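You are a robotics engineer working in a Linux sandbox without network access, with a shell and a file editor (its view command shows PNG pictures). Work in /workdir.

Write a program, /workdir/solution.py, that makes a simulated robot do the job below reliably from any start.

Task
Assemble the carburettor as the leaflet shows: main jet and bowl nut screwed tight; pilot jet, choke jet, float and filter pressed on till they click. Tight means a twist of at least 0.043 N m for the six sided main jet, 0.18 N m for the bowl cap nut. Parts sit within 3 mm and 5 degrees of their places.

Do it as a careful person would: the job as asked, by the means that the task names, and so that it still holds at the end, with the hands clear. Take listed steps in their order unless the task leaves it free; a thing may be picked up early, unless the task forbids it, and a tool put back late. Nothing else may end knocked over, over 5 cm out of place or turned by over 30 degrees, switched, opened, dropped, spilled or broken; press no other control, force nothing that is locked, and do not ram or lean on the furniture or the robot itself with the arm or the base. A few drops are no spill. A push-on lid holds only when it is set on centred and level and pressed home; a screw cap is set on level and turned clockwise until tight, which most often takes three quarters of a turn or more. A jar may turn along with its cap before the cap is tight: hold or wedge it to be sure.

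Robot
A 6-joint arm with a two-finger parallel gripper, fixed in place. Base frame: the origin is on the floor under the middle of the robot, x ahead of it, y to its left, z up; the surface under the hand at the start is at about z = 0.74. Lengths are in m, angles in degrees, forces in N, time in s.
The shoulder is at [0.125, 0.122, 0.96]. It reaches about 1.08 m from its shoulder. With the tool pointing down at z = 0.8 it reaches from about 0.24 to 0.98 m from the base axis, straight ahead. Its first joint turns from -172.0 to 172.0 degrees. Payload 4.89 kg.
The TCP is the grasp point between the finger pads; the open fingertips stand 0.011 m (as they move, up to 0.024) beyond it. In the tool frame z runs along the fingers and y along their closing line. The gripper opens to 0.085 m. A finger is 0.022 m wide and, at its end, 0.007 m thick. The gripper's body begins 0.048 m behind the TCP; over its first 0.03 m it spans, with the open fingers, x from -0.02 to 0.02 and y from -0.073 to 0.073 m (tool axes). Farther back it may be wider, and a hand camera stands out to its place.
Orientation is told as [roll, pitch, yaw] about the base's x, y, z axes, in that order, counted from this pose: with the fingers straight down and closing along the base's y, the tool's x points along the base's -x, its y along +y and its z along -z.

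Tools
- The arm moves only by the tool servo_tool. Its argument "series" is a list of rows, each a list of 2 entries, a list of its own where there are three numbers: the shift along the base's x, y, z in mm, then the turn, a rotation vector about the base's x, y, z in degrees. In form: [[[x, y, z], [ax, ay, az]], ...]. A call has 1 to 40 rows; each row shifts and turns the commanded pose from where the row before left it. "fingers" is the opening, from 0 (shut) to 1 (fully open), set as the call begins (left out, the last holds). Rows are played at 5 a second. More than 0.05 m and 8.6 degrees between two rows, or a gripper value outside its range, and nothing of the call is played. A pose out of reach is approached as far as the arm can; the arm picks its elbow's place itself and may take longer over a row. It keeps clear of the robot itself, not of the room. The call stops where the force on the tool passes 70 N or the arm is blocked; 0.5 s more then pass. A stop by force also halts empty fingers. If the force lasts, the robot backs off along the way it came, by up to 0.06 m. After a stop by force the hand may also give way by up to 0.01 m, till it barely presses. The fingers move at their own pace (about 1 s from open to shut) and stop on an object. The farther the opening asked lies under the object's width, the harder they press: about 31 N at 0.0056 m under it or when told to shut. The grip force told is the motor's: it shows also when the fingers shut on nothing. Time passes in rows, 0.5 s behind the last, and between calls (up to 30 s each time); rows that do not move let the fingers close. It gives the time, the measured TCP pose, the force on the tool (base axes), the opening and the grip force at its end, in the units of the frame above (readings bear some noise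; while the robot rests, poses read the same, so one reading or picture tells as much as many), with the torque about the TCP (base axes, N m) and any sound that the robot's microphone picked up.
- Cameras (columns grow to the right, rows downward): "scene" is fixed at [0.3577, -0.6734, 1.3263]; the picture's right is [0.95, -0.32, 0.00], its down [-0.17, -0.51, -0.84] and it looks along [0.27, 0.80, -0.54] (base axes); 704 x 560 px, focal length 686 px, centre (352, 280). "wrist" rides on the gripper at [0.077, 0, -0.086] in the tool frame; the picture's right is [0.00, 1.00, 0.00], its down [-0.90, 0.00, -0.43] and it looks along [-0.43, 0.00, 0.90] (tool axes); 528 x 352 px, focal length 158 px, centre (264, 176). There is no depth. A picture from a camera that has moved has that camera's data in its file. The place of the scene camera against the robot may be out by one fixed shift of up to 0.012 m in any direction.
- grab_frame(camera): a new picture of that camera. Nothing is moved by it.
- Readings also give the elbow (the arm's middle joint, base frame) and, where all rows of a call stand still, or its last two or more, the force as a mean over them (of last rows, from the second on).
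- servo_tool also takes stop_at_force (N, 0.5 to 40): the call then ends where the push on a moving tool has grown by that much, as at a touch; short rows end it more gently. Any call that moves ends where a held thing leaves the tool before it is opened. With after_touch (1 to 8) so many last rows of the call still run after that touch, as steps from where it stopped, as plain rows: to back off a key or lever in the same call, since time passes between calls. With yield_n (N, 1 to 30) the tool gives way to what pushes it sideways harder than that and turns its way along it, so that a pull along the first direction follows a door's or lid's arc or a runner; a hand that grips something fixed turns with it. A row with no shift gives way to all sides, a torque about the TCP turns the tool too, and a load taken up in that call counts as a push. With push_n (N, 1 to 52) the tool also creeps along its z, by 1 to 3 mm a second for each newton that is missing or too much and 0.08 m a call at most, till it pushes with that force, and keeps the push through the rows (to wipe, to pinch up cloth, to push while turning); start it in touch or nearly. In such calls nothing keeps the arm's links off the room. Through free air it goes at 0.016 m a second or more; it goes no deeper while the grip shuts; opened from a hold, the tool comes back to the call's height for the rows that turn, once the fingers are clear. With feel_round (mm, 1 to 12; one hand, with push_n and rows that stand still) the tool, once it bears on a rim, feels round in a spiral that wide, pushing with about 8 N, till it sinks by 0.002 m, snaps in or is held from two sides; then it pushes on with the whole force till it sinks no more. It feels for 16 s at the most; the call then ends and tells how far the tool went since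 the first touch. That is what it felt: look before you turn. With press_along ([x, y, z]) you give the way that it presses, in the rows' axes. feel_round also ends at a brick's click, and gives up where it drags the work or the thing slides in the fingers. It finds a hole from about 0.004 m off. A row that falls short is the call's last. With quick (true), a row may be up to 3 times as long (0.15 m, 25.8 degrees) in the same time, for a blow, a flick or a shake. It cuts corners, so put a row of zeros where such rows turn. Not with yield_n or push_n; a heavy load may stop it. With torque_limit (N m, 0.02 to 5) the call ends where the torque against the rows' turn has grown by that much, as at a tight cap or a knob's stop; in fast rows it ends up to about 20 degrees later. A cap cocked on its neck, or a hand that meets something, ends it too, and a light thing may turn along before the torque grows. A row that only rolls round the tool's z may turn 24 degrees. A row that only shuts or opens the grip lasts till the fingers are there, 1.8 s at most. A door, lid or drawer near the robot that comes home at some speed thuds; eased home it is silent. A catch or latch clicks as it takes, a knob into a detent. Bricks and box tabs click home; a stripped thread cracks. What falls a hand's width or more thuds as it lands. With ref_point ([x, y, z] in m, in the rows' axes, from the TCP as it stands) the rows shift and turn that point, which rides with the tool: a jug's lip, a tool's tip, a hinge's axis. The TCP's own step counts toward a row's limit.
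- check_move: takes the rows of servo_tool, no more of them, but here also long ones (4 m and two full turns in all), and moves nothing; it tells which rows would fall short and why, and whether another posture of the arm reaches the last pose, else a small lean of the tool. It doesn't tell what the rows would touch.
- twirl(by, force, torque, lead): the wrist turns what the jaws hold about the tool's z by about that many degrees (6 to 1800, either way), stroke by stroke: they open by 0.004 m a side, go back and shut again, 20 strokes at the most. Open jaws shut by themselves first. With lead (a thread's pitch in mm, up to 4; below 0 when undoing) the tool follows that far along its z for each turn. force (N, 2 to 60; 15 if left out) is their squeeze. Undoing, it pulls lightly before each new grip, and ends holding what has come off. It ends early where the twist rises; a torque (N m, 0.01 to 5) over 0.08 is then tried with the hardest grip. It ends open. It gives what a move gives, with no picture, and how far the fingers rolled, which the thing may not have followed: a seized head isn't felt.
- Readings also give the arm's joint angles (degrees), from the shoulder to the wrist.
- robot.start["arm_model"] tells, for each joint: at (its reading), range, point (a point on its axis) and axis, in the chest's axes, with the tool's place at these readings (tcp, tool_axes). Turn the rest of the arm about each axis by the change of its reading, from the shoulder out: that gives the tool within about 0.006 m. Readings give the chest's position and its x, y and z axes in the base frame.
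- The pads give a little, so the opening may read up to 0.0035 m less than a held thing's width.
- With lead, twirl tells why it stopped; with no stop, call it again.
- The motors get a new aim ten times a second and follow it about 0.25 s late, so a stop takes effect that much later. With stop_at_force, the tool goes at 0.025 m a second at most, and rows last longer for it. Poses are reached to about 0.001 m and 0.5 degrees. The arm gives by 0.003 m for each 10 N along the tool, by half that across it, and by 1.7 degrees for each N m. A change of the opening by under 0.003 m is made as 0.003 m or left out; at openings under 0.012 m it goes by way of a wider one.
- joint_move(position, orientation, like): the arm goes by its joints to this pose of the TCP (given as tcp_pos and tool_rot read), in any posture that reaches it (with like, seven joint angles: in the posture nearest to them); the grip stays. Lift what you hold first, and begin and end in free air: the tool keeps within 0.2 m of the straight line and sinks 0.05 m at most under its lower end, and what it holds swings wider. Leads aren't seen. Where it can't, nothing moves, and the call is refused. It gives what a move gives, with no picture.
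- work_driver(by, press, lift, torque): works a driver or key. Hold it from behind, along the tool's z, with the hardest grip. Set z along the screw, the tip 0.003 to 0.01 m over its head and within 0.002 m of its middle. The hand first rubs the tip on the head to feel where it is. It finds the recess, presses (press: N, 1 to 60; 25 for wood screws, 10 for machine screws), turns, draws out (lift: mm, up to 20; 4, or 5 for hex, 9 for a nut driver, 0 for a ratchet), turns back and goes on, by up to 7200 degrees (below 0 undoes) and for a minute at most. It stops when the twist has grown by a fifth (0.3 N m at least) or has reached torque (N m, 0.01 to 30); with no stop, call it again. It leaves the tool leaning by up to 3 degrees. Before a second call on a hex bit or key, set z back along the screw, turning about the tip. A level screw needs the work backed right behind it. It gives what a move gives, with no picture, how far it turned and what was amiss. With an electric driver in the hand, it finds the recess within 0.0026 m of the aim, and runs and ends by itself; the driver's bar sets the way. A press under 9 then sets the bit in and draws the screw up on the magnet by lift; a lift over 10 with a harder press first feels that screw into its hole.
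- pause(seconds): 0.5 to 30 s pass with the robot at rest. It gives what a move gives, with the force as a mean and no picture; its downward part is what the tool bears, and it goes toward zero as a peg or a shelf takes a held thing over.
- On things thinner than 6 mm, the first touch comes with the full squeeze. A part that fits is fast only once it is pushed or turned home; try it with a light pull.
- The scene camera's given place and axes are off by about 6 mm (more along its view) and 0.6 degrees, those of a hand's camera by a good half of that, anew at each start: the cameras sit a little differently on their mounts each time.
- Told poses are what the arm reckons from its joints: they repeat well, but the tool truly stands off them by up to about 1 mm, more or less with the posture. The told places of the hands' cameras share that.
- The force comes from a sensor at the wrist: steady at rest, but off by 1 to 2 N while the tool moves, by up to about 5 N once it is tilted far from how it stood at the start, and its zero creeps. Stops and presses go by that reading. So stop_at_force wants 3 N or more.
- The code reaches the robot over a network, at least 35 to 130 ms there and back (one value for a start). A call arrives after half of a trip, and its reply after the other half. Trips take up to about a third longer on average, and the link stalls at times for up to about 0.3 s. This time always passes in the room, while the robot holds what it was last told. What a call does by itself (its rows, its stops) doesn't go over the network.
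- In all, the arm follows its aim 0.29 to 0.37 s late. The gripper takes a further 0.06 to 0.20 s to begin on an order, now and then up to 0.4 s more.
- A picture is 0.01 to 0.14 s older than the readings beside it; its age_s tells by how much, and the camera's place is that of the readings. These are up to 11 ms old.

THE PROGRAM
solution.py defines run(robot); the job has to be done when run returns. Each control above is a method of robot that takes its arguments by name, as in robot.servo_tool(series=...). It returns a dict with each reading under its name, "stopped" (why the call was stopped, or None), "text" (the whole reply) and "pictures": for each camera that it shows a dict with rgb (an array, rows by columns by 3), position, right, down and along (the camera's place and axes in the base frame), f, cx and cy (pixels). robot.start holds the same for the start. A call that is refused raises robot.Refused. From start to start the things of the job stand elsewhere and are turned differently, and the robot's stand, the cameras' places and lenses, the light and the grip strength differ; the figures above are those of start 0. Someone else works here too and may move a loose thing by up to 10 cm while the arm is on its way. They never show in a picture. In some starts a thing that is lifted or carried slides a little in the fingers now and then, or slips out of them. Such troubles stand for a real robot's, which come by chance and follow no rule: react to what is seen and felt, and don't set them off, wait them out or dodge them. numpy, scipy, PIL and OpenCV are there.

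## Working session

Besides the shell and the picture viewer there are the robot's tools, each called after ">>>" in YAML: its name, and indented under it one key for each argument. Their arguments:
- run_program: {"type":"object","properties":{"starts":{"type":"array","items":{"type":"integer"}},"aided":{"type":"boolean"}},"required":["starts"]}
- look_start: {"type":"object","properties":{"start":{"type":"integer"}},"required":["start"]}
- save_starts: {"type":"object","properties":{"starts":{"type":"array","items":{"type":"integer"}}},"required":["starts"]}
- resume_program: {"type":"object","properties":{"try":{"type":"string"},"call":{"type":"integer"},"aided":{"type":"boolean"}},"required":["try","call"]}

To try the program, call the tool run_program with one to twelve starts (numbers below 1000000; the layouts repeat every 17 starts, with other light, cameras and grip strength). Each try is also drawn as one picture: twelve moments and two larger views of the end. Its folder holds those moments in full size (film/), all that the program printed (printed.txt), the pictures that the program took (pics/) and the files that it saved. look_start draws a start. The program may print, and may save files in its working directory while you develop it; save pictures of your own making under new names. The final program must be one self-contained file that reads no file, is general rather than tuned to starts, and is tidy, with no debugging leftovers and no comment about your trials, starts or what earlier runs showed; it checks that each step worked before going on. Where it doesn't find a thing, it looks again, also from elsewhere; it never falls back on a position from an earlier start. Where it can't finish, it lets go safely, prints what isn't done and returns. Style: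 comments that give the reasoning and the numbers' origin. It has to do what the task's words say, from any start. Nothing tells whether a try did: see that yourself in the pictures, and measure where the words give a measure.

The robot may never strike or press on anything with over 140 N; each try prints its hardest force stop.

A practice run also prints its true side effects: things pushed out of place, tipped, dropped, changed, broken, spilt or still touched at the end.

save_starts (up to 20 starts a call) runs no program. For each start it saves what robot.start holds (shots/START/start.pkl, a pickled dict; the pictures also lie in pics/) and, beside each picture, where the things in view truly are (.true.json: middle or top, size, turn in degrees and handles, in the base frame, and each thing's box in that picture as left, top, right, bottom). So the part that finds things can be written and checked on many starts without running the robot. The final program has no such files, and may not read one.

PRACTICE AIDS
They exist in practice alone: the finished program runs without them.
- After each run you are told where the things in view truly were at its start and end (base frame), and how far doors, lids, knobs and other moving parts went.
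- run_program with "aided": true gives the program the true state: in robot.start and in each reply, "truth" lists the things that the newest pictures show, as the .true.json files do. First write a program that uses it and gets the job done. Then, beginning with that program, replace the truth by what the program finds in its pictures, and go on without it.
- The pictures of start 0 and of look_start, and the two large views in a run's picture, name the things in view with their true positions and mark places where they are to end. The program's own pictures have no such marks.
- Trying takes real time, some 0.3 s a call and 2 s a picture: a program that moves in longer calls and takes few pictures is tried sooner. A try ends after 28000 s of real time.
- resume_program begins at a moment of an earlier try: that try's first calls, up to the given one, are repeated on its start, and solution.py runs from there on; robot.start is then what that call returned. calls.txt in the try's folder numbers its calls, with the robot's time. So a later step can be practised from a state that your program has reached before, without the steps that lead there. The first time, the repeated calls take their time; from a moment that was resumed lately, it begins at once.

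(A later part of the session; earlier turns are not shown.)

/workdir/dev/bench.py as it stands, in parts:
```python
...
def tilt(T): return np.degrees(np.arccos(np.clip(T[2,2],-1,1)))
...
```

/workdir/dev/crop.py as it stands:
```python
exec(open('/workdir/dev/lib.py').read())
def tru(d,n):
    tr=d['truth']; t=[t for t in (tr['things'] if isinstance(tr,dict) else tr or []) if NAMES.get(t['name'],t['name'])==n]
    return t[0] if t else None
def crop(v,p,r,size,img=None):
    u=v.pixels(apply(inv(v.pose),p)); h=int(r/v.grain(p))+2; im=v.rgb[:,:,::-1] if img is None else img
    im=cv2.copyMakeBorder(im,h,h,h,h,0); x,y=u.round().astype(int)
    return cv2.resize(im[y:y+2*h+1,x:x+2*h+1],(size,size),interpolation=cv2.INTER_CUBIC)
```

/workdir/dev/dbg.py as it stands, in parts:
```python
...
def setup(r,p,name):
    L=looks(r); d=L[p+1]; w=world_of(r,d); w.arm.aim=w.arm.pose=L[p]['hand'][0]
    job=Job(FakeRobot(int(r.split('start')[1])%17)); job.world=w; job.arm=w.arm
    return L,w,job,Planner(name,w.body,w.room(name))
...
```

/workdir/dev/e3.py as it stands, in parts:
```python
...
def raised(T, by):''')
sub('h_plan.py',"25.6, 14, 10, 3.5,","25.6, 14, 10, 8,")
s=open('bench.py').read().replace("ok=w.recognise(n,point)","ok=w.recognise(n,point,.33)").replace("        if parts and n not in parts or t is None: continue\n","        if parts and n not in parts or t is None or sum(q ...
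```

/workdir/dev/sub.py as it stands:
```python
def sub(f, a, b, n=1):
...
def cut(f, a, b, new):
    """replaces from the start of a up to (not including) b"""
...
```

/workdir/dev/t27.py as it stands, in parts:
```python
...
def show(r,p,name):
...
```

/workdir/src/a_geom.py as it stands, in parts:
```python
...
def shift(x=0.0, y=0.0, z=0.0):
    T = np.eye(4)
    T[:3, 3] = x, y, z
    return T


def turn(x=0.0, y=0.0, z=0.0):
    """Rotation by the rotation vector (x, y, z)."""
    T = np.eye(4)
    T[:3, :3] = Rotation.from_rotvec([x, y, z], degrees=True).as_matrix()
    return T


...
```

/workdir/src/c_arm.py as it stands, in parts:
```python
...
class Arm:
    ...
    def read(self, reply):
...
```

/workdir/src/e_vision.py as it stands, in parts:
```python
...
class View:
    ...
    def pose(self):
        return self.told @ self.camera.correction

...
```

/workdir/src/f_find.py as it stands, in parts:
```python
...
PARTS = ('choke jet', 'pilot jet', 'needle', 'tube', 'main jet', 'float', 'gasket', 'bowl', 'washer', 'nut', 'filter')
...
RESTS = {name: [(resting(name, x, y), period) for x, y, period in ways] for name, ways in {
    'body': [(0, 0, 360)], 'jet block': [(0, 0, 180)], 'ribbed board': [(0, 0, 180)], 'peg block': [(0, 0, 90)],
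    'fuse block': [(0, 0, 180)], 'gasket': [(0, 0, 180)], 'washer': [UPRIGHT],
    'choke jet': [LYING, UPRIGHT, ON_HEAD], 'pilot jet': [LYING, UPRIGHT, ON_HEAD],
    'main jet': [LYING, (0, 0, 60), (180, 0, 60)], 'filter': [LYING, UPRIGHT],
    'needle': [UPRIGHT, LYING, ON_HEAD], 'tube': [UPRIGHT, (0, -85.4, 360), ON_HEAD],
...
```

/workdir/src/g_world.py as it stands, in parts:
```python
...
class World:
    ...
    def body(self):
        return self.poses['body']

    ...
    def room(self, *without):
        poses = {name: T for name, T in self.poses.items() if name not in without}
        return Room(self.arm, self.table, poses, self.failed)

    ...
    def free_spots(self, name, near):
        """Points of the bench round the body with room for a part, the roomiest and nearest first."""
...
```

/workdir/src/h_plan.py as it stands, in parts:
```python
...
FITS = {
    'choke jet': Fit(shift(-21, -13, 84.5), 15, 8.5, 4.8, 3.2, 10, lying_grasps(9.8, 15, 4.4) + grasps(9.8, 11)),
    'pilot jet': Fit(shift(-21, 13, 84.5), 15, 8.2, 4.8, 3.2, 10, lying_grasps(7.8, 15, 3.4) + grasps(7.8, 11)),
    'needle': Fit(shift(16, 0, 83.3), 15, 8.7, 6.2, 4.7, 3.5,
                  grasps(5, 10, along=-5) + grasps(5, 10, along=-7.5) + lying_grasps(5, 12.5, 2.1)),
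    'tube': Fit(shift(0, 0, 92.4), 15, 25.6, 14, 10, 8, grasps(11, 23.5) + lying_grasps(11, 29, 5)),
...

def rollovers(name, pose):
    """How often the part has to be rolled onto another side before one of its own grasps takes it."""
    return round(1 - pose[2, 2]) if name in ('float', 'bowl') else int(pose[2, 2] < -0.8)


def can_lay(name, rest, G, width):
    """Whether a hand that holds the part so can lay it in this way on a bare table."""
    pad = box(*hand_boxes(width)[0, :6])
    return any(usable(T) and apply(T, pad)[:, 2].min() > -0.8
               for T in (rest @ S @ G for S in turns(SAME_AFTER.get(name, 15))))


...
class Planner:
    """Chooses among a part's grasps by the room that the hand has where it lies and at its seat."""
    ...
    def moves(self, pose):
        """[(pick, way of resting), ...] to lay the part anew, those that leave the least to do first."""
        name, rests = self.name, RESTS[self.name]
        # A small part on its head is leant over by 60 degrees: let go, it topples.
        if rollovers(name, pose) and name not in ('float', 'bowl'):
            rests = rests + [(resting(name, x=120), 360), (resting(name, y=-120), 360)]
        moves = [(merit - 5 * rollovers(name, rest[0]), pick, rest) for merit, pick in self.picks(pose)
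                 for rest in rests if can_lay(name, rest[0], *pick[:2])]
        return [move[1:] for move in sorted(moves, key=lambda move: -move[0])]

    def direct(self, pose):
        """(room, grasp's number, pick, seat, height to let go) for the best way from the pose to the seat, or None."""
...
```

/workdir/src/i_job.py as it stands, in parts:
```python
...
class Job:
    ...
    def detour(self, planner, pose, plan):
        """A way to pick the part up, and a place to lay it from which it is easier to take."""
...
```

```bash
cd /workdir && cat src/g_world.py src/j_dev.py
```

```text
# ---------------------------------------------------------------------------
# Looking round and getting about.
# ---------------------------------------------------------------------------

TABLE = 740.0      # as told; measured anew from the body
CONVINCING = 0.33  # a thing that is there has a likeness of 0.4 to 0.8, most others under 0.3
CLEAR = 40.0       # the hand passes over all loose things, of which the tallest is the tube (32 mm)
BOARDS = ('fuse block', 'jet block', 'peg block', 'ribbed board')
ALIKE = ('pilot jet', 'main jet')


def aimed(target, yaw, lean, distance):
    """The tool pose whose camera has the target in the middle of its picture, from this distance."""
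    camera, along = np.array([77.0, 0, -86]), np.array([-0.43, 0, 0.9])
    return shift(*target) @ turn(z=yaw) @ turn(y=lean) @ DOWN @ shift(*-camera - distance * along)


class World:
    """Where the things are believed to be, and the looks and moves that keep that up to date."""

    def __init__(self, arm):
        self.arm, self.camera = arm, Camera()
        self.table, self.bench = TABLE, None
        self.poses = {}
        self.fitted = set()
        self.leads = {}        # other places where a thing may be
        self.origins = {}      # where each part that has been in the hand was first taken
        self.first_views = []  # the bench as it was before that
        self.misses = []       # places where the fingers shut on nothing
        self.used = []         # places where a part has been laid down
        self.failed = []       # tool poses from which a part could not be taken

    @property
    def body(self):
        return self.poses['body']

    def others(self, *without):
        return [(SHAPES[name], pose) for name, pose in self.poses.items() if name not in without]

    def room(self, *without):
        poses = {name: T for name, T in self.poses.items() if name not in without}
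        return Room(self.arm, self.table, poses, self.failed)

    def foot(self, name, pose=None):
        """The point of the table under a thing's middle."""
        return np.r_[apply(self.poses[name] if pose is None else pose, SHAPES[name].middle)[:2], self.table]

    def free_spots(self, name, near):
        """Points of the bench round the body with room for a part, the roomiest and nearest first."""
        x, y = np.mgrid[-200:61:20, -320:321:20]
        spots = apply(self.body, np.c_[x.ravel(), y.ravel(), np.zeros(x.size)])
        clutter = np.vstack([apply(T, SKINS[n])[:, :2] for n, T in self.poses.items() if n != name])
        gap = np.minimum(cKDTree(clutter).query(spots[:, :2])[0], inside(self.bench[1], spots) - 25)
        gap -= SHAPES[name].radius
        merit, found = np.minimum(gap, 50) - 0.04 * norm(spots - near), []
        merit -= 10 * sum(norm(spots - spot) < 30 for spot in self.used)
        for k in np.argsort(-merit):
            if gap[k] > 8 and all(norm(spots[k] - spot) > 45 for spot in found):
                found.append(spots[k])
        return found[:6]

    def look(self):
        picture = self.arm.robot.grab_frame(camera='wrist')['pictures']['wrist']
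        return View(picture, self.camera, (self.arm.pose, self.arm.width))

    def ways(self, start, end):
        """Lists of corners from one pose to another, the most direct and lowest first."""
        def lifted(T, height):
            poses = (raised(T, z) for z in np.linspace(max(height - T[2, 3], 0), 0, 8))
            return next((U for U in poses if self.arm.posture(U)[2] < 0.97), T)

        middle = shift(*(start + end)[:3, 3] / 2) @ turn(z=heading(end[:3, 3])) @ DOWN
        upright = shift(*end[:3, 3]) @ turn(z=lean_and_yaw(end)[1]) @ DOWN
        back = shift(*-150 * self.body[:3, 0])
        for between in ([], [middle], [upright], [back @ middle, back @ end], [back @ start, back @ upright]):
            for height in (0, 60, 90, 130, 170, 220, 280, 340):
                yield [lifted(T, self.table + height) for T in (start, *between, end)]

    def travel(self, goal, load=None):
        """Up, across and down to the goal, no higher than it takes to keep 8 mm from everything.

        Nearer than that, the hand goes slowly and stops at a touch. With a load, it goes at 0.12 m
        a second: a part that slips out then falls near by.
        """
        arm, room = self.arm, Room(self.arm, self.table + CLEAR - 12, self.poses)
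        opening = arm.opening, arm.width
        above = next((T for T in (raised(goal, z) for z in range(0, 200, 8)) if room(T, opening, load) >= 8), goal)
        for way in self.ways(arm.aim, above):
            poses = way[:1] + [T for A, B in zip(way, way[1:]) for T in arm.between(A, B, 15)]
            if all(room(T, opening, load) >= 8 for T in poses[::-1]):
                # The arm lags behind its aim, so it rests for two rows at each corner, lest that be cut.
                corners = [T for T in way if min(np.abs(T - U).max() for U in (arm.aim, above)) > 0.01]
                step = ROW_SHIFT if load is None else 24
                if (arm.move(*[T for T in corners for _ in range(3)], above, step=step, rest=2)
                        or above[2, 3] > goal[2, 3] and arm.lower(goal[2, 3], 6, 5)):
                    raise Trouble('the hand met something on its way')
                return
        raise Trouble('there is no free way for the hand')

    def look_from(self, poses):
        """Pictures from those of the poses that leave room, raised if need be."""
        views, room = [], self.room()
        self.arm.opening = FULL_OPENING
        for pose in poses:
            for T in (raised(pose, height) for height in (0, 30, 70)):
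                if room(T, FULL_OPENING) >= 10:
                    self.travel(T)
                    views.append(self.look())
                    break
        return views

    def find_body(self):
        """Finds the body, the leaflets, and how the wrist camera truly sits."""
        def best(view, centre, reach):
            # The body looks much the same from behind, but it is set up to face the robot.
            found = [(score, T) for score, T in find([view], 'body', centre, reach) if T[:2, 0] @ T[:2, 3] > 0]
            return found[0][1] if found and found[0][0] > 0.25 else None

        def overview(T):
            # At 320 mm the fingertips pass over the leaflets, which are 265 mm tall.
            high = raised(self.arm.aim, max(self.table + 320 - self.arm.aim[2, 3], 0))
            self.arm.move(high, T @ shift(z=320) @ DOWN, rest=2)
            return self.look()

        def guesses():
            yield best(View(self.arm.robot.start['pictures']['scene'], Camera()), np.array([600, 0, TABLE]), 700)
            for swing in (0, -40, 40, -80, 80):
                place = turn(z=swing) @ shift(620, 0, TABLE)
                yield best(overview(place), place[:3, 3], 350)

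        for guess in guesses():
            view = None if guess is None else overview(guess)
            body = view and best(view, guess[:3, 3], 80)
            if body is not None:
                self.poses = {'body': body}
                self.find_leaflets([view])
                # Views that differ in yaw and lean tell the camera's place apart from the body's.
                views = self.look_from(body @ aimed((0, 0, 85), yaw, lean, 190) for yaw, lean in
                                       ((-90, 0), (-60, -25), (0, 20), (0, -20), (60, -25), (90, 0)))
                body = refine(views, SHAPES['body'], body, (4, 4, 1, 0, 0, 2), (10, 6, 3, 2, 1), calibrate=True)
                body = refine(views, SHAPES['body'], body, (2, 2, 2, 0, 0, 1), (1, 0, 0, 0), calibrate=True)
                if len(views) > 3 and likeness(views, SHAPES['body'], body) > CONVINCING:
                    self.poses['body'], self.table = body, body[2, 3]
                    return [view] + views
                self.camera.correction = np.eye(4)
        raise Trouble('the carburettor body was not found')

    def find_leaflets(self, views):
        poses = sorted(find_leaflets(views, self.body), key=lambda T: norm((T - self.body)[:3, 3]))
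        self.poses.update(zip(('leaflet', 'other leaflet'), poses))

    def sweep(self, yaw=0):
        """Pictures of the whole bench from about 240 mm up: 1.5 mm a pixel, which shows the needle."""
        front = [shift(-100, y, 165) @ turn(z=yaw) for y in (300, 100, -100, -300)]
        back = [shift(60, y, 160) @ turn(y=-15) @ turn(z=yaw) for y in (-300, -100, 100, 300)]
        return self.look_from(self.body @ T @ DOWN for T in front + back)

    def survey(self):
        """Finds all things, the large ones first, as they hide and mimic the small ones."""
        close = self.find_body()
        wide = self.sweep()
        self.find_leaflets(wide + close[:1])
        self.bench = find_bench(wide + close[:1], self.body)
        by_size = ('fuse block', 'jet block', 'bowl', 'peg block', 'gasket', 'float', 'filter', 'washer', 'nut',
                   'choke jet', 'tube', *ALIKE, 'needle')
        self.first_views = wide + close
        self.take_stock(self.first_views, by_size)
        missing = [name for name in by_size + ('ribbed board',) if name not in self.poses]
        if missing:
            self.take_stock(self.sweep(70) + wide, missing)
        # The jet block's rib hardly shows, but the washer lies on it.
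        if 'jet block' in self.poses and 'washer' in self.poses:
            if apply(inv(self.poses['jet block']), self.foot('washer'))[0] < 0:
                self.poses['jet block'] = self.poses['jet block'] @ turn(z=180)

    def take_stock(self, views, names, fallen=False, centre=None, reach=480):
        """Looks for these things in the views. Notes the likeliest pose of each, and other leads."""
        centre = self.body[:3, 3] if centre is None else centre
        alike = {}
        for name in names:
            others = self.others(*names[names.index(name):], *alike)
            found = self.weigh(name, find(views, name, centre, reach, others, self.bench, 10, fallen), others)
            self.leads[name] = []
            for score, pose in found:
                point = self.foot(name, pose)
                if score > CONVINCING - 0.07 and all(norm(point - lead) > 10 for lead in self.leads[name]):
                    self.leads[name].append(point)
            found = [candidate for candidate in found if candidate[0] > CONVINCING]
            if name in ALIKE and set(ALIKE) <= set(names):
                alike[name] = found
                if len(alike) == 2:
                    self.share_out(alike)
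                    alike = {}
            elif found:
                self.poses[name] = found[0][1]
                # The gasket hides much of its board, but is set out squarely on it.
                if name == 'gasket' and self.poses[name][2, 3] > self.table + 13 and 'ribbed board' not in self.poses:
                    self.poses['ribbed board'] = raised(self.poses[name], -14)

    def weigh(self, name, found, others):
        """Marks down unlikely candidates: an untouched part that doesn't rest as parts are set out, and
        for a fallen one, whatever looked like it before it fell (such as the corner of a board)."""
        shape, weighed = SHAPES[name], []
        for score, pose in found:
            if name not in self.origins:
                score -= 0.08 * (abs(pose[2, 2] - RESTS[name][0][0][2, 2]) > 0.5)
            elif score > 0.2 and norm(self.foot(name, pose) - self.origins[name]) > shape.radius + 8:
                before = best_views(self.first_views, apply(pose, shape.middle), shape.radius, others)
                score -= max((likeness(before, shape, pose, others) or 0) - 0.2, 0)
            weighed.append((score, pose))
        return sorted(weighed, key=lambda f: -f[0])

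    def share_out(self, found):
        """The two brass jets look alike: each gets the place that suits the pair best."""
        (one, ones), (other, others) = found.items()
        pairs = [(a + b, A, B) for a, A in ones + [(0, None)] for b, B in others + [(0, None)]
                 if A is None or B is None or norm(self.foot(one, A) - self.foot(other, B)) > 8]
        _, A, B = max(pairs, key=lambda pair: pair[0])
        self.poses.update({name: T for name, T in ((one, A), (other, B)) if T is not None})

    def look_at(self, target, distances, clear=lambda eye: True):
        """Two pictures of a point, from as near as there is room and from different sides."""
        room, views = self.room(), []
        for _ in range(2):
            swing, roll = self.arm.posture(self.arm.aim)[:2]
            rolls = sorted(range(-150, 151, 30), key=lambda r: abs(r - np.clip(roll, -100, 100)))
            for T in (aimed(target, swing - r, lean, distance)
                      for distance in distances for lean in (0, -15, 15) for r in rolls):
                eye = apply(T, (77, 0, -86))
                if (all(norm(eye - view.eye) > 0.5 * distances[0] for view in views)
                        and room.from_above(T, FULL_OPENING, 10) >= 10 and clear(eye)):
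                    views += self.look_from([T])
                    break
        return views

    def look_closely(self, point, name, distances=(150, 185, 230, 290)):
        """Pictures of the place on the table where a thing is thought to be, unhidden if that can be."""
        target, others = point + (0, 0, BLOTS[name][2]), self.others(name)
        rim = target + rod(min(SHAPES[name].radius, 20), 0, 0, sides=6)[:6]
        for share in (0.1, 0.6, 1.1):
            views = self.look_at(target, distances, lambda eye: hidden(rim, eye, others).mean() < share)
            if views:
                break
        return views

    def recognise(self, name, point, wanted):
        """Looks closely whether the part is at this place with the wanted likeness. Returns the views if it is."""
        views = self.look_closely(point, name)
        reach = SHAPES[name].radius + 12
        rivals = [n for n in ALIKE if n != name and n not in self.fitted] if name in ALIKE else []
        rivals_here = [n for n in rivals if n in self.poses and norm(self.foot(n) - point) < 7]
        others = self.others(name, *rivals_here)
        found = self.weigh(name, find(views, name, point, reach, others, self.bench, 3, True), others)
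        log('  see', name, [round(float(f[0]), 2) for f in found[:4]])  # DEV
        if not found:
            return None
        score, pose = polish(views, name, found[0][1], others)
        if score < (0.62 if name in self.origins else 0.4):
            # The best candidate for each way of resting.
            starts = {tuple(T[2, :3].round(1)): T for _, T in found[::-1]}
            free_score, free = leaning(views, name, list(starts.values()), self.table, others)
            askew = max(norm(free[2, :3] - pose[2, :3]) / 0.12, abs(underside(name, free) - underside(name, pose)) / 2)
            if askew > 1 and free_score > max(score + 0.06, 0.42):
                log('  leaning', score, free_score, free)  # DEV
                score, pose = free_score, free
        if self.weigh(name, [(score, pose)], others)[0][0] < wanted:
            return None
        pose = right_way_up(views, name, pose, others)
        for rival in rivals:
            better = find(views, rival, self.foot(name, pose), 6, self.others(name, rival), self.bench, 1, True)
            log('  rival', [round(float(f[0]), 2) for f in better[:2]])  # DEV
            if better and better[0][0] > score + 0.02:
                self.poses[rival] = better[0][1]
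                return None
        self.poses[name] = pose
        return views

    def locate(self, name, last_seen=None):
        """Finds a part for grasping: where it was, else round there, else anywhere on the bench.

        The wider the search has been, the less likeness is asked.
        """
        if last_seen is None and name in self.poses:
            last_seen = self.foot(name)
        for stage, wanted in enumerate((0.44, 0.42, 0.4, 0.37, CONVINCING, CONVINCING)):
            fallen = name in self.origins or stage > 3
            if stage in (1, 2) and last_seen is not None:
                views = self.look_closely(last_seen, name, (220, 290) if stage == 1 else (290, 350))
                self.take_stock(views, [name], fallen, last_seen, 130 * stage)
            elif stage > 2:
                self.take_stock(self.sweep(70 * (stage - 4)), [name], fallen)
            leads = [self.foot(name)] if name in self.poses else []
            leads += [p for p in self.leads.pop(name, [])[:3] if all(norm(p - lead) > 10 for lead in leads)]
            for point in leads:
                self.poses.pop(name, None)
                # Where the fingers have three times shut on nothing, something else looks like it.
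                if sum(norm(point - miss) < 5 for miss in self.misses) < 3:
                    views = self.recognise(name, point, wanted)
                    if views:
                        self.check_neighbours(views, name)
                        return views
        raise Lost('it was not found on the bench')

    def check_neighbours(self, views, name):
        """Someone may have moved a thing: those that these views show to be gone are looked for anew."""
        for other in [n for n in self.poses if n in PARTS + BOARDS and n != name and n not in self.fitted]:
            shape, pose, point = SHAPES[other], self.poses[other], self.foot(other)
            near = [view for view in best_views(views, point + (0, 0, 10), shape.radius, self.others(other))
                    if view.lookup(view.open, apply(pose, shape.corners)).all()]
            if (near and norm(point - self.foot(name)) < 220
                    and (likeness(near, shape, pose, self.others(other)) or 1) < 0.12):
                log('  gone?', other)  # DEV
                wider = views + self.look_closely(point, other, (250, 320))
                # A part that isn't found again here is looked for when its turn comes.
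                if other in PARTS:
                    del self.poses[other]
                self.take_stock(wider, [other], other in PARTS, point, 130)


DEV = {}  # DEV
TRUE_NAMES = {'needle': 'float needle', 'tube': 'emulsion tube', 'gasket': 'bowl gasket', 'bowl': 'drilled float bowl', 'washer': 'fibre washer', 'main jet': 'six sided main jet', 'float': 'twin float', 'nut': 'bowl cap nut', 'filter': 'fuel filter'}  # DEV
def _show(a):  # DEV
    if isinstance(a, np.ndarray) and a.shape == (4, 4): return '<%s|%s>' % (_show(a[:3, 3]), _show(rotvec(a)))  # DEV
    if isinstance(a, np.ndarray): return ','.join('%.1f' % x for x in a.ravel())  # DEV
    if isinstance(a, (float, np.floating)): return '%.2f' % a  # DEV
    if isinstance(a, str) and a.startswith('stopped in'): return a.split(':')[1][:22]  # DEV
    return str(a)  # DEV
def log(*a):  # DEV
    if 'job' in DEV: open('log.txt', 'a').write('%4.0f p%d ' % (DEV['job'].arm.reply['time'], DEV.get('pics', 0)) + ' '.join(map(_show, a)) + '\n')  # DEV
def _told(self, name, pose=None):  # DEV
    pose = self.poses[name] if pose is None else pose  # DEV
    tr = DEV.get('truth') or []  # DEV
    for t in tr['things'] if isinstance(tr, dict) else tr:  # DEV
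        if t['name'] == TRUE_NAMES.get(name, name): return 'TRUE ' + _show(np.array(t['centre']) * 1000 - apply(pose, SHAPES[name].middle)) + ' tilt %s' % t['tilt']  # DEV
    return ''  # DEV
World.told = _told  # DEV
def _look(self):  # DEV
    import pickle  # DEV
    r = self.arm.robot.grab_frame(camera='wrist'); DEV['truth'] = r.get('truth'); DEV['pics'] = DEV.get('pics', 0) + 1  # DEV
    job = DEV['job']; p = dict(r['pictures']['wrist']); p['rgb'] = cv2.imencode('.png', np.asarray(p['rgb']))[1]  # DEV
    pickle.dump(dict(time=self.arm.reply['time'], pic=p, hand=(self.arm.pose, self.arm.width), held=job.held, poses=self.poses, fitted=self.fitted, corr=self.camera.correction, bench=self.bench, origins=self.origins, truth=r.get('truth')), open('looks.pkl', 'ab'))  # DEV
    return View(r['pictures']['wrist'], self.camera, (self.arm.pose, self.arm.width))  # DEV
World.look = _look  # DEV
_run = run  # DEV
def run(robot):  # DEV
    if robot.start['time'] < 1: return _run(robot)  # DEV
    import pickle  # DEV
    name = open('/workdir/dev/resume.txt').read().split()[0]  # DEV
    robot.start['arm_model'] = pickle.load(open('/workdir/shots/%d/start.pkl' % (int(name.split('start')[1]) % 17), 'rb'))['arm_model']  # DEV
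    f, L = open('/workdir/runs/%s/looks.pkl' % name, 'rb'), []  # DEV
    try:  # DEV
        while True: L.append(pickle.load(f))  # DEV
    except EOFError: pass  # DEV
    if 'time' not in L[0]:  # DEV
        for d, t in zip(L, [float(l.split()[1]) for l in open('/workdir/runs/%s/calls.txt' % name) if 'grab_frame' in l]): d['time'] = t  # DEV
    d = ([d for d in L if d['time'] <= robot.start['time'] + 0.5] or L[:1])[-1]  # DEV
    def survey(w):  # DEV
        w.poses, w.fitted, w.camera.correction, w.bench, w.table = d['poses'], d['fitted'], d['corr'], d['bench'], d['bench'][0]  # DEV
        w.arm.opening = w.arm.width  # DEV
        w.first_views = [View(dict(x['pic'], rgb=cv2.imdecode(x['pic']['rgb'], 1)), w.camera, x['hand']) for x in L[:15]]; w.origins = d.get('origins', {})  # DEV
        if 'experiment' in globals(): experiment(DEV['job'])  # DEV
    World.survey = survey  # DEV
    _install = Job.install  # DEV
    Job.install = lambda job, n: None if n in job.world.fitted else _install(job, n)  # DEV
    _run(robot)  # DEV
def say(job, *a):  # DEV
    r = job.arm.reply; print(' '.join(map(_show, a)), 'w%.1f g%.0f F%s' % (job.arm.width, r['grasp_force'], _show(job.arm.force)), _show(r['stopped'] or ''), r.get('heard') or '')  # DEV
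def true_of(job, name):  # DEV
    job.world.look(); tr = DEV.get('truth') or []  # DEV
    return next((t for t in (tr['things'] if isinstance(tr, dict) else tr) if t['name'] == TRUE_NAMES.get(name, name)), None)  # DEV
```

```bash
cd /workdir && cat dev/dbg.py dev/t27.py dev/juggle.py dev/drop2.py dev/sub.py dev/lg.sh dev/t15.py
```

```text
exec(open('/workdir/dev/bench.py').read().split("if __name__")[0])
def setup(r,p,name):
    L=looks(r); d=L[p+1]; w=world_of(r,d); w.arm.aim=w.arm.pose=L[p]['hand'][0]
    job=Job(FakeRobot(int(r.split('start')[1])%17)); job.world=w; job.arm=w.arm
    return L,w,job,Planner(name,w.body,w.room(name))
def descr(name,pose,G,width,op):
    T=pose@G; tip=apply(T,(0,0,fingertip(width))); mid=apply(pose,SHAPES[name].middle)
    loc=apply(inv(T),apply(pose,SHAPES[name].corners))
    return 'tilt %.0f closing-vs-axis %.0f w%.1f op%.0f part x %.1f..%.1f z-tip %.1f..%.1f'%(np.degrees(np.arccos(min(-T[2,2],1))),np.degrees(np.arccos(min(abs(G[2,1]),1))),width,op,loc[:,0].min(),loc[:,0].max(),loc[:,2].min()-fingertip(width),loc[:,2].max()-fingertip(width))
exec(open('/workdir/dev/dbg.py').read())
def show(r,p,name):
    L,w,job,pl=setup(r,p,name); pose=w.poses[name]
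    for k in range(4):
        t=time.time(); plan=pl.direct(pose)
        if plan and plan[0]>=1: print('   direct',plan[:2]); break
        d=job.detour(pl,pose,plan)
        if not d: print('   none'); break
        pick,place=d; T=place@pick[0]
        print(r,p,name,'tilt %.0f'%tilt(pose),descr(name,pick[2],pick[0],pick[1],pick[3]),'-> tilt %.0f hand %.0f'%(tilt(place),180-tilt(T)),'%.0fs'%(time.time()-t))
        pose=place
        if 110<tilt(pose)<130: break
for r,name in (('043_start27','main jet'),('043_start21','main jet'),('043_start27','float'),('043_start33','float'),('043_start33','bowl')):
    ps=[p for p,l in loglines(r) if l.startswith('plan '+name) and l.endswith('None')]
    for p in ps[:2]: show(r,p,name)
import random
def _get(job, name):
    patience, t0 = 10, job.arm.reply['time']
    while patience > 0:
        try:
            job.take(name); t = true_of(job, name); P = job.arm.pose @ inv(job.held[1])
            e = t and norm(np.array(t['centre']) * 1000 - apply(P, SHAPES[name].middle))
            log('GOT', name, 'err', e, 'tilt true', t and t['tilt'], 'believed %.0f' % np.degrees(np.arccos(np.clip(P[2, 2], -1, 1))), 'patience', patience, 'time %.0f' % (job.arm.reply['time'] - t0)); return True
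        except (Trouble, job.arm.robot.Refused) as trouble:
            log('TROUBLE', name, trouble); patience -= 5 if isinstance(trouble, Lost) else 1; job.recover(trouble)
    log('GIVEN UP', name); return False
def _drop(job, name):
    w, arm = job.world, job.arm; G = job.held[1]; load = apply(inv(G), SHAPES[name].corners)
    room = Room(arm, w.table + CLEAR - 12, w.poses)
    for _ in range(500):
        p = apply(w.body, (random.uniform(-130, 30), random.uniform(-200, 200), random.uniform(45, 110)))
        T = shift(*p) @ turn(z=random.uniform(0, 360)) @ turn(x=random.uniform(*TILT) * (name in ('bowl', 'float') and random.random() < .5)) @ turn(y=random.uniform(*TILT)) @ DOWN
        if -T[2, 2] > .5 and room(T, arm.width + 14, load) > 10 and norm((T - w.body)[:2, 3]) > 70: break
    job.carry(T); at = arm.pose @ inv(G); arm.grip(min(arm.width + 14, 85)); arm.servo([STILL] * 3); t = true_of(job, name)
    log('DROP', name, inv(w.body) @ at, '->', t and apply(inv(w.body), np.array(t['centre']) * 1000), t and t['tilt'])
    job.recover(Slipped())
def assemble(job):
    job.world.survey()
    for name, n in JUGGLE:
        job.views = job.last_seen = job.seated = None
        try:
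            while _get(job, name):
                n -= 1
                if n < 0: job.put_aside(); break
                try: _drop(job, name)
                except Trouble as e: log('drop failed', e); job.recover(e)
        except Trouble as e: log('aside failed', e); job.recover(e)
Job.assemble = assemble
TILT = (-55, 55)
JUGGLE = [('float', 3), ('bowl', 3), ('nut', 3), ('main jet', 3)]
import random
_carry = Job.carry
DROPPED = {}
def carry(job, goal):
    name = job.held[0]; arm = job.arm; w = job.world
    if DROPPED.get(name, 0) >= TIMES or name not in DROP or norm((goal @ inv(job.held[1]) - w.body)[:2, 3]) > 60: return _carry(job, goal)
    DROPPED[name] = DROPPED.get(name, 0) + 1
    back = (arm.pose - goal)[:3, 3] * (1, 1, 0); s = random.uniform(-45, 45)
    _carry(job, shift(*back / norm(back) * max(s, 0) + (0, 0, 45 + min(s, 0))) @ goal)
    at = arm.pose @ inv(job.held[1]); arm.grip(min(arm.width + 8, 85)); arm.servo([STILL] * 4); t = true_of(job, name)
    log('DROP', name, (inv(w.body) @ at)[:3, 3], '->', t and apply(inv(w.body), np.array(t['centre']) * 1000), t and t['tilt'])
    raise Slipped('dropped')
Job.carry = carry
DROP, TIMES, PATIENCE = PARTS, 2, 6
DEV['go on'] = True
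_detour = Job.detour
def detour(job, planner, pose, plan):
    d = _detour(job, planner, pose, plan)
    if d is None and plan is None: raise Lost('no pick')
    return d
Job.detour = detour
def sub(f, a, b, n=1):
    f='/workdir/src/'+f.replace('src/',''); s=open(f).read(); assert s.count(a)>=1, (f,a); assert n!=1 or s.count(a)==1,(f,a,s.count(a)); open(f,'w').write(s.replace(a,b))
def cut(f, a, b, new):
    """replaces from the start of a up to (not including) b"""
    f='/workdir/src/'+f.replace('src/',''); s=open(f).read(); assert s.count(a)==1,(f,a,s.count(a)); i=s.index(a); j=s.index(b,i+1) if b else len(s); open(f,'w').write(s[:i]+new+s[j:])
#!/bin/bash
# lg.sh run regex : compact log
grep -E "$2" /workdir/runs/$1/log.txt | sed -E 's/ the force on the tool/ F/; s/the twist at the wrist rose.*/TQ/; s/body <([^|]*)\|[^>]*>/b\1/; s/np.float64//; s/^ +//; s/-0\.0([,>| ])/0\1/g; s/([<,| ])0\.0([,>| ])/\10\2/g' | cut -c1-${3:-130}
# offline: planning on the saved stock
from lib import *
def log(*a): pass
for i in map(int,sys.argv[1:]):
    j=Job(FakeRobot(i)); w=j.world; w.poses,w.bench=pickle.load(open(f'/workdir/dev/stock{i}.pkl','rb')); w.table=w.body[2,3]
    s='%2d'%i; t=time.time()
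    for name in PARTS:
        pose=w.poses[name]; pl=Planner(name,w.body,w.room(name)); plan=pl.direct(pose)
        s+=' %s:%s'%(name[:3],'%.1f/%d'%plan[:2] if plan else '-')
        if plan is None or plan[0]<Planner.EASY:
            det=next(((pick,place) for pick in pl.picks(pose) for place in j.places(name,*pick[:2],w.foot(name)) if (pl.direct(place) or [-9])[0]>(plan[0]+.7 if plan else -9)),None)
            s+='>%.1f'%pl.direct(det[1])[0] if det else '>NONE(%d)'%len(pl.picks(pose))
        w.poses[name]=w.body@FITS[name].seat
    print(s,'%.0fs'%(time.time()-t),flush=True)
```

```bash
cd /workdir && cat > /tmp/e.py <<'EOF'
import sys; sys.path.insert(0,'/workdir/dev')
from sub import *
cut('h_plan.py','def rollovers(name, pose):','def can_lay(','''def rollovers(name, pose):
    """How often the part has to be rolled onto another side before one of its own grasps takes it to its seat."""
    return int(pose[2, 2] < -0.8) + int(pose[2, 2] < 0.5 and name in ('needle', 'float', 'bowl'))


''')
sub('h_plan.py',"if rollovers(name, pose) and name not in ('float', 'bowl'):","if pose[2, 2] < -0.8 and name not in ('float', 'bowl'):")
EOF
python3 /tmp/e.py; cat dev/bench.py | head -60; cat dev/lib.py | head -50; dev/lg.sh 046_start1 'needle' 150 | head -50
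```

```text
# offline vision benchmark: python3 bench.py survey|close [run regex] [parts]
exec(open('/workdir/dev/crop.py').read())
import re,os
cv2.setNumThreads(1)
def cases(pat):
    return [r for r in sorted(os.listdir('/workdir/runs')) if re.search(pat,r) and os.path.exists(f'/workdir/runs/{r}/looks.pkl') and os.path.exists(f'/workdir/runs/{r}/log.txt')]
def loglines(r): return [(int(l.split()[1][1:]),' '.join(l.split()[2:])) for l in open(f'/workdir/runs/{r}/log.txt')]
def truths(L,upto):
    th={}
    for d in L[1:upto+1]:
        tr=d['truth']; th.update({NAMES.get(t['name'],t['name']):t for t in (tr['things'] if isinstance(tr,dict) else tr or [])})
    return th
def world_of(r,d,only=None):
    w=World(Arm(FakeRobot(int(r.split('start')[1])%17))); w.poses={n:T for n,T in d['poses'].items() if only is None or n in only}
    w.fitted=set(d['fitted']); w.bench=d['bench']; w.table=w.body[2,3]; w.camera.correction=d['corr']; return w
def err(n,T,t): return norm(apply(T,SHAPES[n].middle)-np.array(t['centre'])*1000)
def tilt(T): return np.degrees(np.arccos(np.clip(T[2,2],-1,1)))
def survey_case(r):
    L=looks(r); n=[p for p,l in loglines(r) if l.startswith('survey')]
    if not n: return None
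    n=n[0]; d=L[n+1]; w=world_of(r,d,('body','leaflet','other leaflet')); n=min(n,15)
    V=[view_of(x,d['corr']) for x in L[1:n+1]]; return w,V,truths(L,n)
def close_cases(r):
    L=looks(r); out=[]
    for p,l in loglines(r):
        m=re.match(r'(close|see) ([a-z ]+?)( \[.*)?$',l)
        if m and p<len(L):
            n=m.group(2); t=tru(L[p],n) or tru(L[p-1],n)
            out.append((n,p,t,L))
    return out
def do_survey(r):
    c=survey_case(r)
    if c is None: return ''
    w,V,th=c; t0=time.time(); w.find_body=lambda:V[:7]; sw=iter([V[7:],[]]); w.sweep=lambda yaw=0:next(sw); w.survey()
    out=[]
    for n in PARTS+BOARDS:
        if n not in w.poses: out.append(n+' MISSED'); continue
        T=w.poses[n]; s=likeness(best_views(V,apply(T,SHAPES[n].middle),SHAPES[n].radius,w.others(n)),SHAPES[n],T,w.others(n)) or 0
        e=err(n,T,th[n]) if n in th else 0
        if e>5 or s<0.45: out.append('%s e%.0f s%.2f'%(n,e,s))
    return '%s %.0fs %s'%(r,time.time()-t0,'; '.join(out))
def do_close(r,parts=None):
    out=[]
    for n,p,t,L in close_cases(r):
        if parts and n not in parts or t is None or sum(q[1]==n for q in out)>2: continue
        d=L[p]; w=world_of(r,d); V=[view_of(L[p-1]),view_of(d)]; w.poses.pop(n,None)
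        # where the two optical axes meet
        A=sum(np.eye(3)-np.outer(v.pose[:3,2],v.pose[:3,2]) for v in V); b=sum((np.eye(3)-np.outer(v.told[:3,2],v.told[:3,2]))@v.told[:3,3] for v in V)
        c=np.array(t['centre'])*1000; point=np.r_[c[:2]+(2,-1),w.table]
        if max(norm(v.pixels(apply(inv(v.pose),c))-v.centre) for v in V)>25: continue
        w.look_closely=lambda *a:V
        ok=w.recognise(n,point,.33)
        if not ok: out.append((r,n,p,0,99,0,t['tilt'])); continue
        T=w.poses[n]; out.append((r,n,p,likeness(V,SHAPES[n],T,w.others(n)),err(n,T,t),tilt(T),t['tilt']))
    return out
if __name__=='__main__':
    from multiprocessing import Pool
    from functools import partial
    R=cases(sys.argv[2] if len(sys.argv)>2 else '^0(32|37|41)')
    with Pool(2) as P:
import glob,json,pickle,sys,time
for f in sorted(glob.glob('/workdir/src/[a-i]_*.py')): exec(compile(open(f).read(),f,'exec'))
np.set_printoptions(linewidth=200,precision=2,suppress=True)
sys.path.insert(0,'/workdir/dev')
from mont import mont
def pic(f):
    j=json.load(open(f[:-4]+'.json')); j['rgb']=cv2.imread(f)[:,:,::-1].copy(); return j
class FakeRobot:
    def __init__(s,i): s.start=pickle.load(open(f'/workdir/shots/{i}/start.pkl','rb'))
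def truth(i):
    th={}
    for c in ('scene','wrist'):
        th.update({t['name']:t for t in json.load(open(f'/workdir/shots/{i}/pics/000_{c}.true.json'))['things']})
    return th
def overlay(v,items,S=4,pad=10,size=None,whole=False):
    U=[]
    for sh,T in items:
        idx=sh.seen_edges(apply(inv(T),v.eye)); q=apply(inv(v.pose)@T,sh.points[idx]); U.append(v.pixels(q[q[:,2]>20]))
    uv=np.vstack(U)
    if len(uv)==0: return np.zeros((10,10,3),np.uint8)
    lo=np.clip(uv.min(0)-pad,0,None).astype(int); hi=np.minimum(uv.max(0)+pad,v.size).astype(int)
    if whole: lo=np.zeros(2,int); hi=v.size
    if (hi-lo).min()<2: return np.zeros((10,10,3),np.uint8)
    if size: S=size/max(hi-lo)
    im=cv2.resize(v.rgb[lo[1]:hi[1],lo[0]:hi[0],::-1],None,fx=S,fy=S,interpolation=cv2.INTER_CUBIC)
    for p in (uv-lo+0.5)*S-0.5:
        if np.abs(p).max()<1e4: cv2.circle(im,tuple(int(x) for x in np.round(p)),0,(0,255,0),-1)
    return im
PAL={'red':(0,0,255),'orange':(0,140,255),'wood':(30,70,110),'brass':(0,255,255),'green':(0,255,0),'grey':(150,150,150),'black':(120,0,120),'bench':(120,60,0)}
def classes(v):
    M=np.dstack([v.colours[k] for k in PAL]); im=np.array(list(PAL.values()),np.uint8)[M.argmax(2)]; im[M.max(2)<110]=0
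    im[v.open==0]//=3
    return im
NAMES={'float needle':'needle','emulsion tube':'tube','bowl gasket':'gasket','drilled float bowl':'bowl','fibre washer':'washer','six sided main jet':'main jet','twin float':'float','bowl cap nut':'nut','fuel filter':'filter','carburettor leaflet':'leaflet','slotted block':'fuse block'}
def survey(i):
    d=pickle.load(open(glob.glob(f'/workdir/runs/02[678]_start{i}/survey.pkl')[0],'rb'))
    cam,sc=Camera(),Camera(); V={}
    for tag,p,h in d['log']: V.setdefault(tag,[]).append(View(p,sc if tag=='scene' else cam,h))
    th=truth(i)
    for tr in d.get('truth',[]):
        for t in (tr['things'] if isinstance(tr,dict) else tr or []): th[t['name']]=t
    return V,d['B'],{NAMES.get(k,k):t for k,t in th.items()}
def calibrated(i):
    V,B,th=survey(i); B,c=pickle.load(open('/workdir/dev/cal.pkl','rb'))[i]; V['cal'][0].camera.correction=c
    return V,B,th
def tpose(th,n):
    t=th[n]; c=np.array(t['centre'])*1000
    return shift(c[0],c[1],t['foot_top_z'][0]*1000)@turn(z=t['yaw'])
def log(*a): pass
def looks(run):
45 p15 survey {'body': [700.0, 60.0], 'leaflet': [969.0, 149.0], 'other leaflet': [937.0, -619.0], 'fuse block': [679.0, -390.0], 'jet block': [616.0,
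458 p99   see needle [0.65, 0.23, 0.12, 0.12]
458 p99 plan needle <796.7,179.7,740.7|0,0,-0.7> ((2.3), 0)
464 p100 last look needle 0.56 TRUE 0.3,0.3,-0.4 tilt 0
470 p100 grip needle 4.80 22.20
477 p102 DROP needle 32.1,23.0,143.1 -> None None
477 p102 TROUBLE needle dropped
477 p103 SLIP needle <32.1,23.0,143.0|-0.1,-0.1,0.1> 
507 p107   see needle [0.59, 0.38, 0.31, 0.22]
507 p107 plan needle <787.0,42.3,743.2|18.9,-88.5,18.9> None
544 p108 last look needle 0.54 TRUE 0.1,-0.1,-0.2 tilt 90
555 p108 grip needle 4.80 22.80
566 p109 laid needle -0.71
575 p111   see needle [0.6, 0.42, 0.33, 0.2]
575 p111 plan needle <768.2,180.0,743.2|-3.7,-89.9,-3.7> None
613 p112 last look needle 0.62 TRUE -0.5,0.4,-1.2 tilt 90
623 p112 grip needle 4.80 21.60
634 p113 laid needle -0.56
645 p115   see needle [0.5, 0.44, 0.29, 0.16]
645 p115 plan needle <768.2,260.5,743.2|-0.4,-90.0,-0.4> None
681 p116 last look needle 0.67 TRUE -0.5,-0.6,-1.2 tilt 90
692 p116 grip needle 4.80 21.90
702 p117 laid needle -0.35
714 p119   see needle [0.58, 0.45, 0.31, 0.2]
714 p119 plan needle <768.3,300.6,743.2|-0.1,-90.0,-0.1> None
750 p120 last look needle 0.55 TRUE -0.6,0.4,-1.2 tilt 90
757 p120 grip needle 4.80 22.00
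767 p121 laid needle -0.76
778 p123   see needle [0.56, 0.41, 0.25, 0.24]
778 p123 plan needle <767.9,340.6,743.2|-2.4,-90.0,-2.4> None
814 p124 last look needle 0.58 TRUE -0.2,0,-1.2 tilt 90
821 p124 grip needle 4.80 22.60
832 p125 laid needle -0.46
843 p127   see needle [0.6, 0.44, 0.27, 0.24]
843 p127 plan needle <728.3,339.5,743.2|-2.4,-90.0,-2.4> None
879 p128 last look needle 0.55 TRUE -0.6,0,-1.2 tilt 90
886 p128 grip needle 4.80 22.30
896 p129 laid needle -0.00
899 p129 TROUBLE needle the hand has no room to take it
908 p131   see needle [0.59, 0.41, 0.33, 0.28]
908 p131 plan needle <727.0,299.4,743.2|-3.3,-90.0,-3.3> None
944 p132 last look needle 0.64 TRUE -0.3,0,-1.2 tilt 90
955 p132 grip needle 4.80 21.80
956 p132 TROUBLE needle it slipped out of the fingers
956 p133 SLIP needle <26.9,239.4,21.8|-1.9,-90.1,-1.9> TRUE -2.0,-8.9,-19.4 tilt 90
975 p137   see needle [0.61, 0.39, 0.27, 0.26]
975 p137 plan needle <725.2,290.7,743.2|-1.8,-90.0,-1.8> None
1009 p138 last look needle 0.61 TRUE -0.5,0,-0.2 tilt 90
1019 p138 grip needle 4.80 22.10
1034 p139 laid needle -0.36
```

```bash
cd /workdir/dev && cat > t40.py <<'EOF'
exec(open('/workdir/dev/t27.py').read().split("for r,name in")[0])
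for p in (107,111,119): show('046_start1',p,'needle')
# each small part in each rest on a free spot
L,w,job,_=setup('046_start1',111,'needle')
for name in ('needle','tube','choke jet','pilot jet','main jet','filter','nut','float','bowl'):
    for rest,_ in RESTS[name]:
        w.poses.pop(name,None); w.fitted={n for n in PARTS[:PARTS.index(name)]}
        for n in w.fitted: w.poses[n]=w.body@FITS[n].seat
        spot=w.free_spots(name,w.body[:3,3]+(-50,-150,0))[0]
        pose=shift(*spot)@turn(z=40)@rest; pl=Planner(name,w.body,w.room(name)); s='%s %.0f'%(name,tilt(pose)); t=time.time()
        for k in range(4):
            plan=pl.direct(pose)
            if plan and plan[0]>=1: s+=' direct %.1f/%d'%plan[:2]; break
            d=job.detour(pl,pose,plan)
            if not d: s+=' none'+(' direct %.1f/%d'%plan[:2] if plan else ''); break
            pose=d[1]; s+=' -> %.0f'%tilt(pose)
            if 110<tilt(pose)<130: break
        print(s,'%.0fs'%(time.time()-t),flush=True)
EOF
timeout 570 python3 t40.py
```

```text
046_start1 107 needle tilt 90 tilt 0 closing-vs-axis 90 w5.0 op15 part x -4.1..11.4 z-tip -4.7..0.3 -> tilt 90 hand 0 22s
046_start1 107 needle tilt 90 tilt 58 closing-vs-axis 90 w5.0 op15 part x -13.3..-2.3 z-tip -5.6..9.1 -> tilt 0 hand 32 7s
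   direct (np.float64(2.34650469586061), 0)
046_start1 111 needle tilt 90 tilt 45 closing-vs-axis 90 w5.0 op15 part x -0.0..13.1 z-tip -5.1..8.1 -> tilt 90 hand 45 12s
046_start1 111 needle tilt 90 tilt 58 closing-vs-axis 90 w5.0 op15 part x -13.3..-2.3 z-tip -5.6..9.1 -> tilt 0 hand 32 6s
   direct (np.float64(2.34650469586061), 0)
046_start1 119 needle tilt 90 tilt 45 closing-vs-axis 90 w5.0 op15 part x -0.0..13.1 z-tip -5.1..8.1 -> tilt 90 hand 45 8s
046_start1 119 needle tilt 90 tilt 58 closing-vs-axis 90 w5.0 op15 part x -13.3..-2.3 z-tip -5.6..9.1 -> tilt 0 hand 32 5s
   direct (np.float64(2.34650469586061), 0)
needle 0 direct 2.3/0 1s
needle 90 -> 90 -> 0 direct 2.3/0 24s
needle 180 -> 120 108s
tube 0 direct 4.5/0 0s
tube 85 direct 4.2/2 1s
tube 180 -> 120 2s
choke jet 90 direct 3.6/0 1s
choke jet 0 direct 3.6/0 1s
choke jet 180 -> 120 16s
pilot jet 90 direct 4.3/0 1s
pilot jet 0 direct 4.4/0 1s
pilot jet 180 -> 120 33s
main jet 90 direct 3.1/0 1s
main jet 0 direct 4.4/10 1s
main jet 180 -> 120 26s
filter 90 direct 4.3/0 0s
filter 0 direct 4.4/0 1s
nut 0 direct 4.4/0 0s
nut 90 direct 4.3/4 1s
nut 180 -> 120 16s
float 0 -> 0 -> 0 -> 0 -> 0 14s
float 90 -> 90 -> 90 -> 90 -> 90 16s
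float 180 -> 90 -> 90 -> 90 -> 90 14s
float 90 -> 90 -> 90 -> 90 -> 90 15s
float 90 -> 90 -> 90 -> 90 -> 90 16s
bowl 0 direct 4.5/0 0s
bowl 90 -> 0 direct 4.3/0 1s
bowl 90 -> 0 direct 4.3/0 1s
bowl 180 -> 90 -> 0 direct 4.3/0 2s
```

```bash
cd /workdir && for r in 046_start1 046_start6; do echo $r; dev/lg.sh $r 'DROP|GIVEN|done|TROUBLE' 110 | grep -v 'dropped$' | awk '{$1="";print}' | uniq -f1 ; done
```

```text
046_start1
 p24 DROP choke jet -20.8,-12.0,106.4 -> -21.1,-13.1,95.3 0
 p53 TROUBLE choke jet it was not found on the bench
 p53 GIVEN UP choke jet
 p62 DROP pilot jet -20.1,13.0,98.7 -> -21.0,12.9,95.3 0
 p97 TROUBLE pilot jet it was not found on the bench
 p97 GIVEN UP pilot jet
 p102 DROP needle 32.1,23.0,143.1 -> None None
 p129 TROUBLE needle the hand has no room to take it
 p132 TROUBLE needle it slipped out of the fingers
 p185 TROUBLE needle the hand has no room to take it
 p185 GIVEN UP needle
 p190 DROP tube 20.3,17.2,169.5 -> -64.0,-4.1,3.3 86
 p202 DROP tube -31.2,-8.5,169.2 -> -79.1,-28.1,3.3 87
 p214 done tube
 p219 DROP main jet 14.2,-7.4,176.4 -> -102.2,-158.1,3.3 90
 p229 DROP main jet 0.2,0.3,154.1 -> 0,-0.2,128.3 0
 p260 TROUBLE main jet no pick
 p260 GIVEN UP main jet
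 p269 DROP float -16.1,14.8,145.8 -> -193.0,-1.0,8.3 0
 p281 DROP float -19.7,-0.5,145.2 -> -80.0,-6.1,8.3 0
 p293 done float
 p297 TROUBLE gasket it slipped out of the fingers
 p324 TROUBLE gasket it was not found on the bench
 p324 GIVEN UP gasket
 p329 DROP bowl 19.3,-36.6,183.7 -> 59.5,-428.2,28.3 90
 p349 TROUBLE bowl the fingers met something above it
 p358 DROP bowl 0.6,0.2,182.4 -> 0,-0.2,95.3 0
 p403 TROUBLE bowl no pick
 p403 GIVEN UP bowl
 p408 DROP washer -0.4,-0.8,171.4 -> 0,-0.2,111.3 0
 p437 TROUBLE washer it was not found on the bench
 p437 GIVEN UP washer
 p442 DROP nut 0.1,-0.6,162.3 -> 0,-0.2,128.3 0
 p473 TROUBLE nut it was not found on the bench
 p473 GIVEN UP nut
 p478 DROP filter 9.0,-71.9,136.0 -> -8.2,-153.2,10.3 90
 p490 DROP filter 19.5,-53.0,135.0 -> -56.2,-117.1,10.3 90
 p496 TROUBLE filter the fingers met something above it
 p505 done filter
046_start6
 p20 DROP choke jet -21.3,-12.4,116.6 -> -20.9,-12.8,95.7 0
 p49 TROUBLE choke jet it was not found on the bench
 p49 GIVEN UP choke jet
 p58 DROP pilot jet -13.5,-2.6,144.3 -> -10.8,12.1,87.7 90
 p91 TROUBLE pilot jet it was not found on the bench
 p91 GIVEN UP pilot jet
 p96 DROP needle 17.0,-12.9,142.8 -> 12.1,-14.0,86.7 90
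 p149 TROUBLE needle no pick
 p149 GIVEN UP needle
 p154 DROP tube 0.4,-0.3,165.3 -> 34.6,108.9,3.7 87
 p162 DROP tube 7.3,40.9,169.1 -> 110.2,16.6,3.7 87
 p176 done tube
 p181 DROP main jet -8.5,22.1,176.4 -> -121.7,42.6,3.7 90
 p189 DROP main jet 0,-0.4,175.2 -> 50.5,315.8,3.7 90
 p209 done main jet
 p214 DROP float 6.9,-0.6,128.8 -> 7.1,1.0,100.7 4
 p219 TROUBLE float no pick
 p219 GIVEN UP float
 p224 DROP gasket -18.9,-38.9,135.2 -> -63.2,-69.7,5.7 169
 p230 TROUBLE gasket it slipped out of the fingers
 p236 TROUBLE gasket the fingers did not close on it
 p239 TROUBLE gasket it slipped out of the fingers
 p245 TROUBLE gasket the fingers did not close on it
 p250 DROP gasket -0.6,0.7,92.5 -> 0.1,3.1,82.7 175
 p251 GIVEN UP gasket
 p258 DROP bowl 0.2,-0.8,158.6 -> 0.1,0.1,99.7 3
 p293 TROUBLE bowl no pick
 p293 GIVEN UP bowl
 p298 DROP washer 0.1,-0.3,144.5 -> 0.1,1.1,116.7 2
 p327 TROUBLE washer it was not found on the bench
 p327 GIVEN UP washer
 p332 DROP nut -0.1,-0.5,171.7 -> 0.1,0.1,128.7 0
 p365 TROUBLE nut it was not found on the bench
 p365 GIVEN UP nut
 p374 DROP filter 25.4,-50.5,116.5 -> 25.9,-50.1,100.7 0
 p407 TROUBLE filter it was not found on the bench
 p407 GIVEN UP filter
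```

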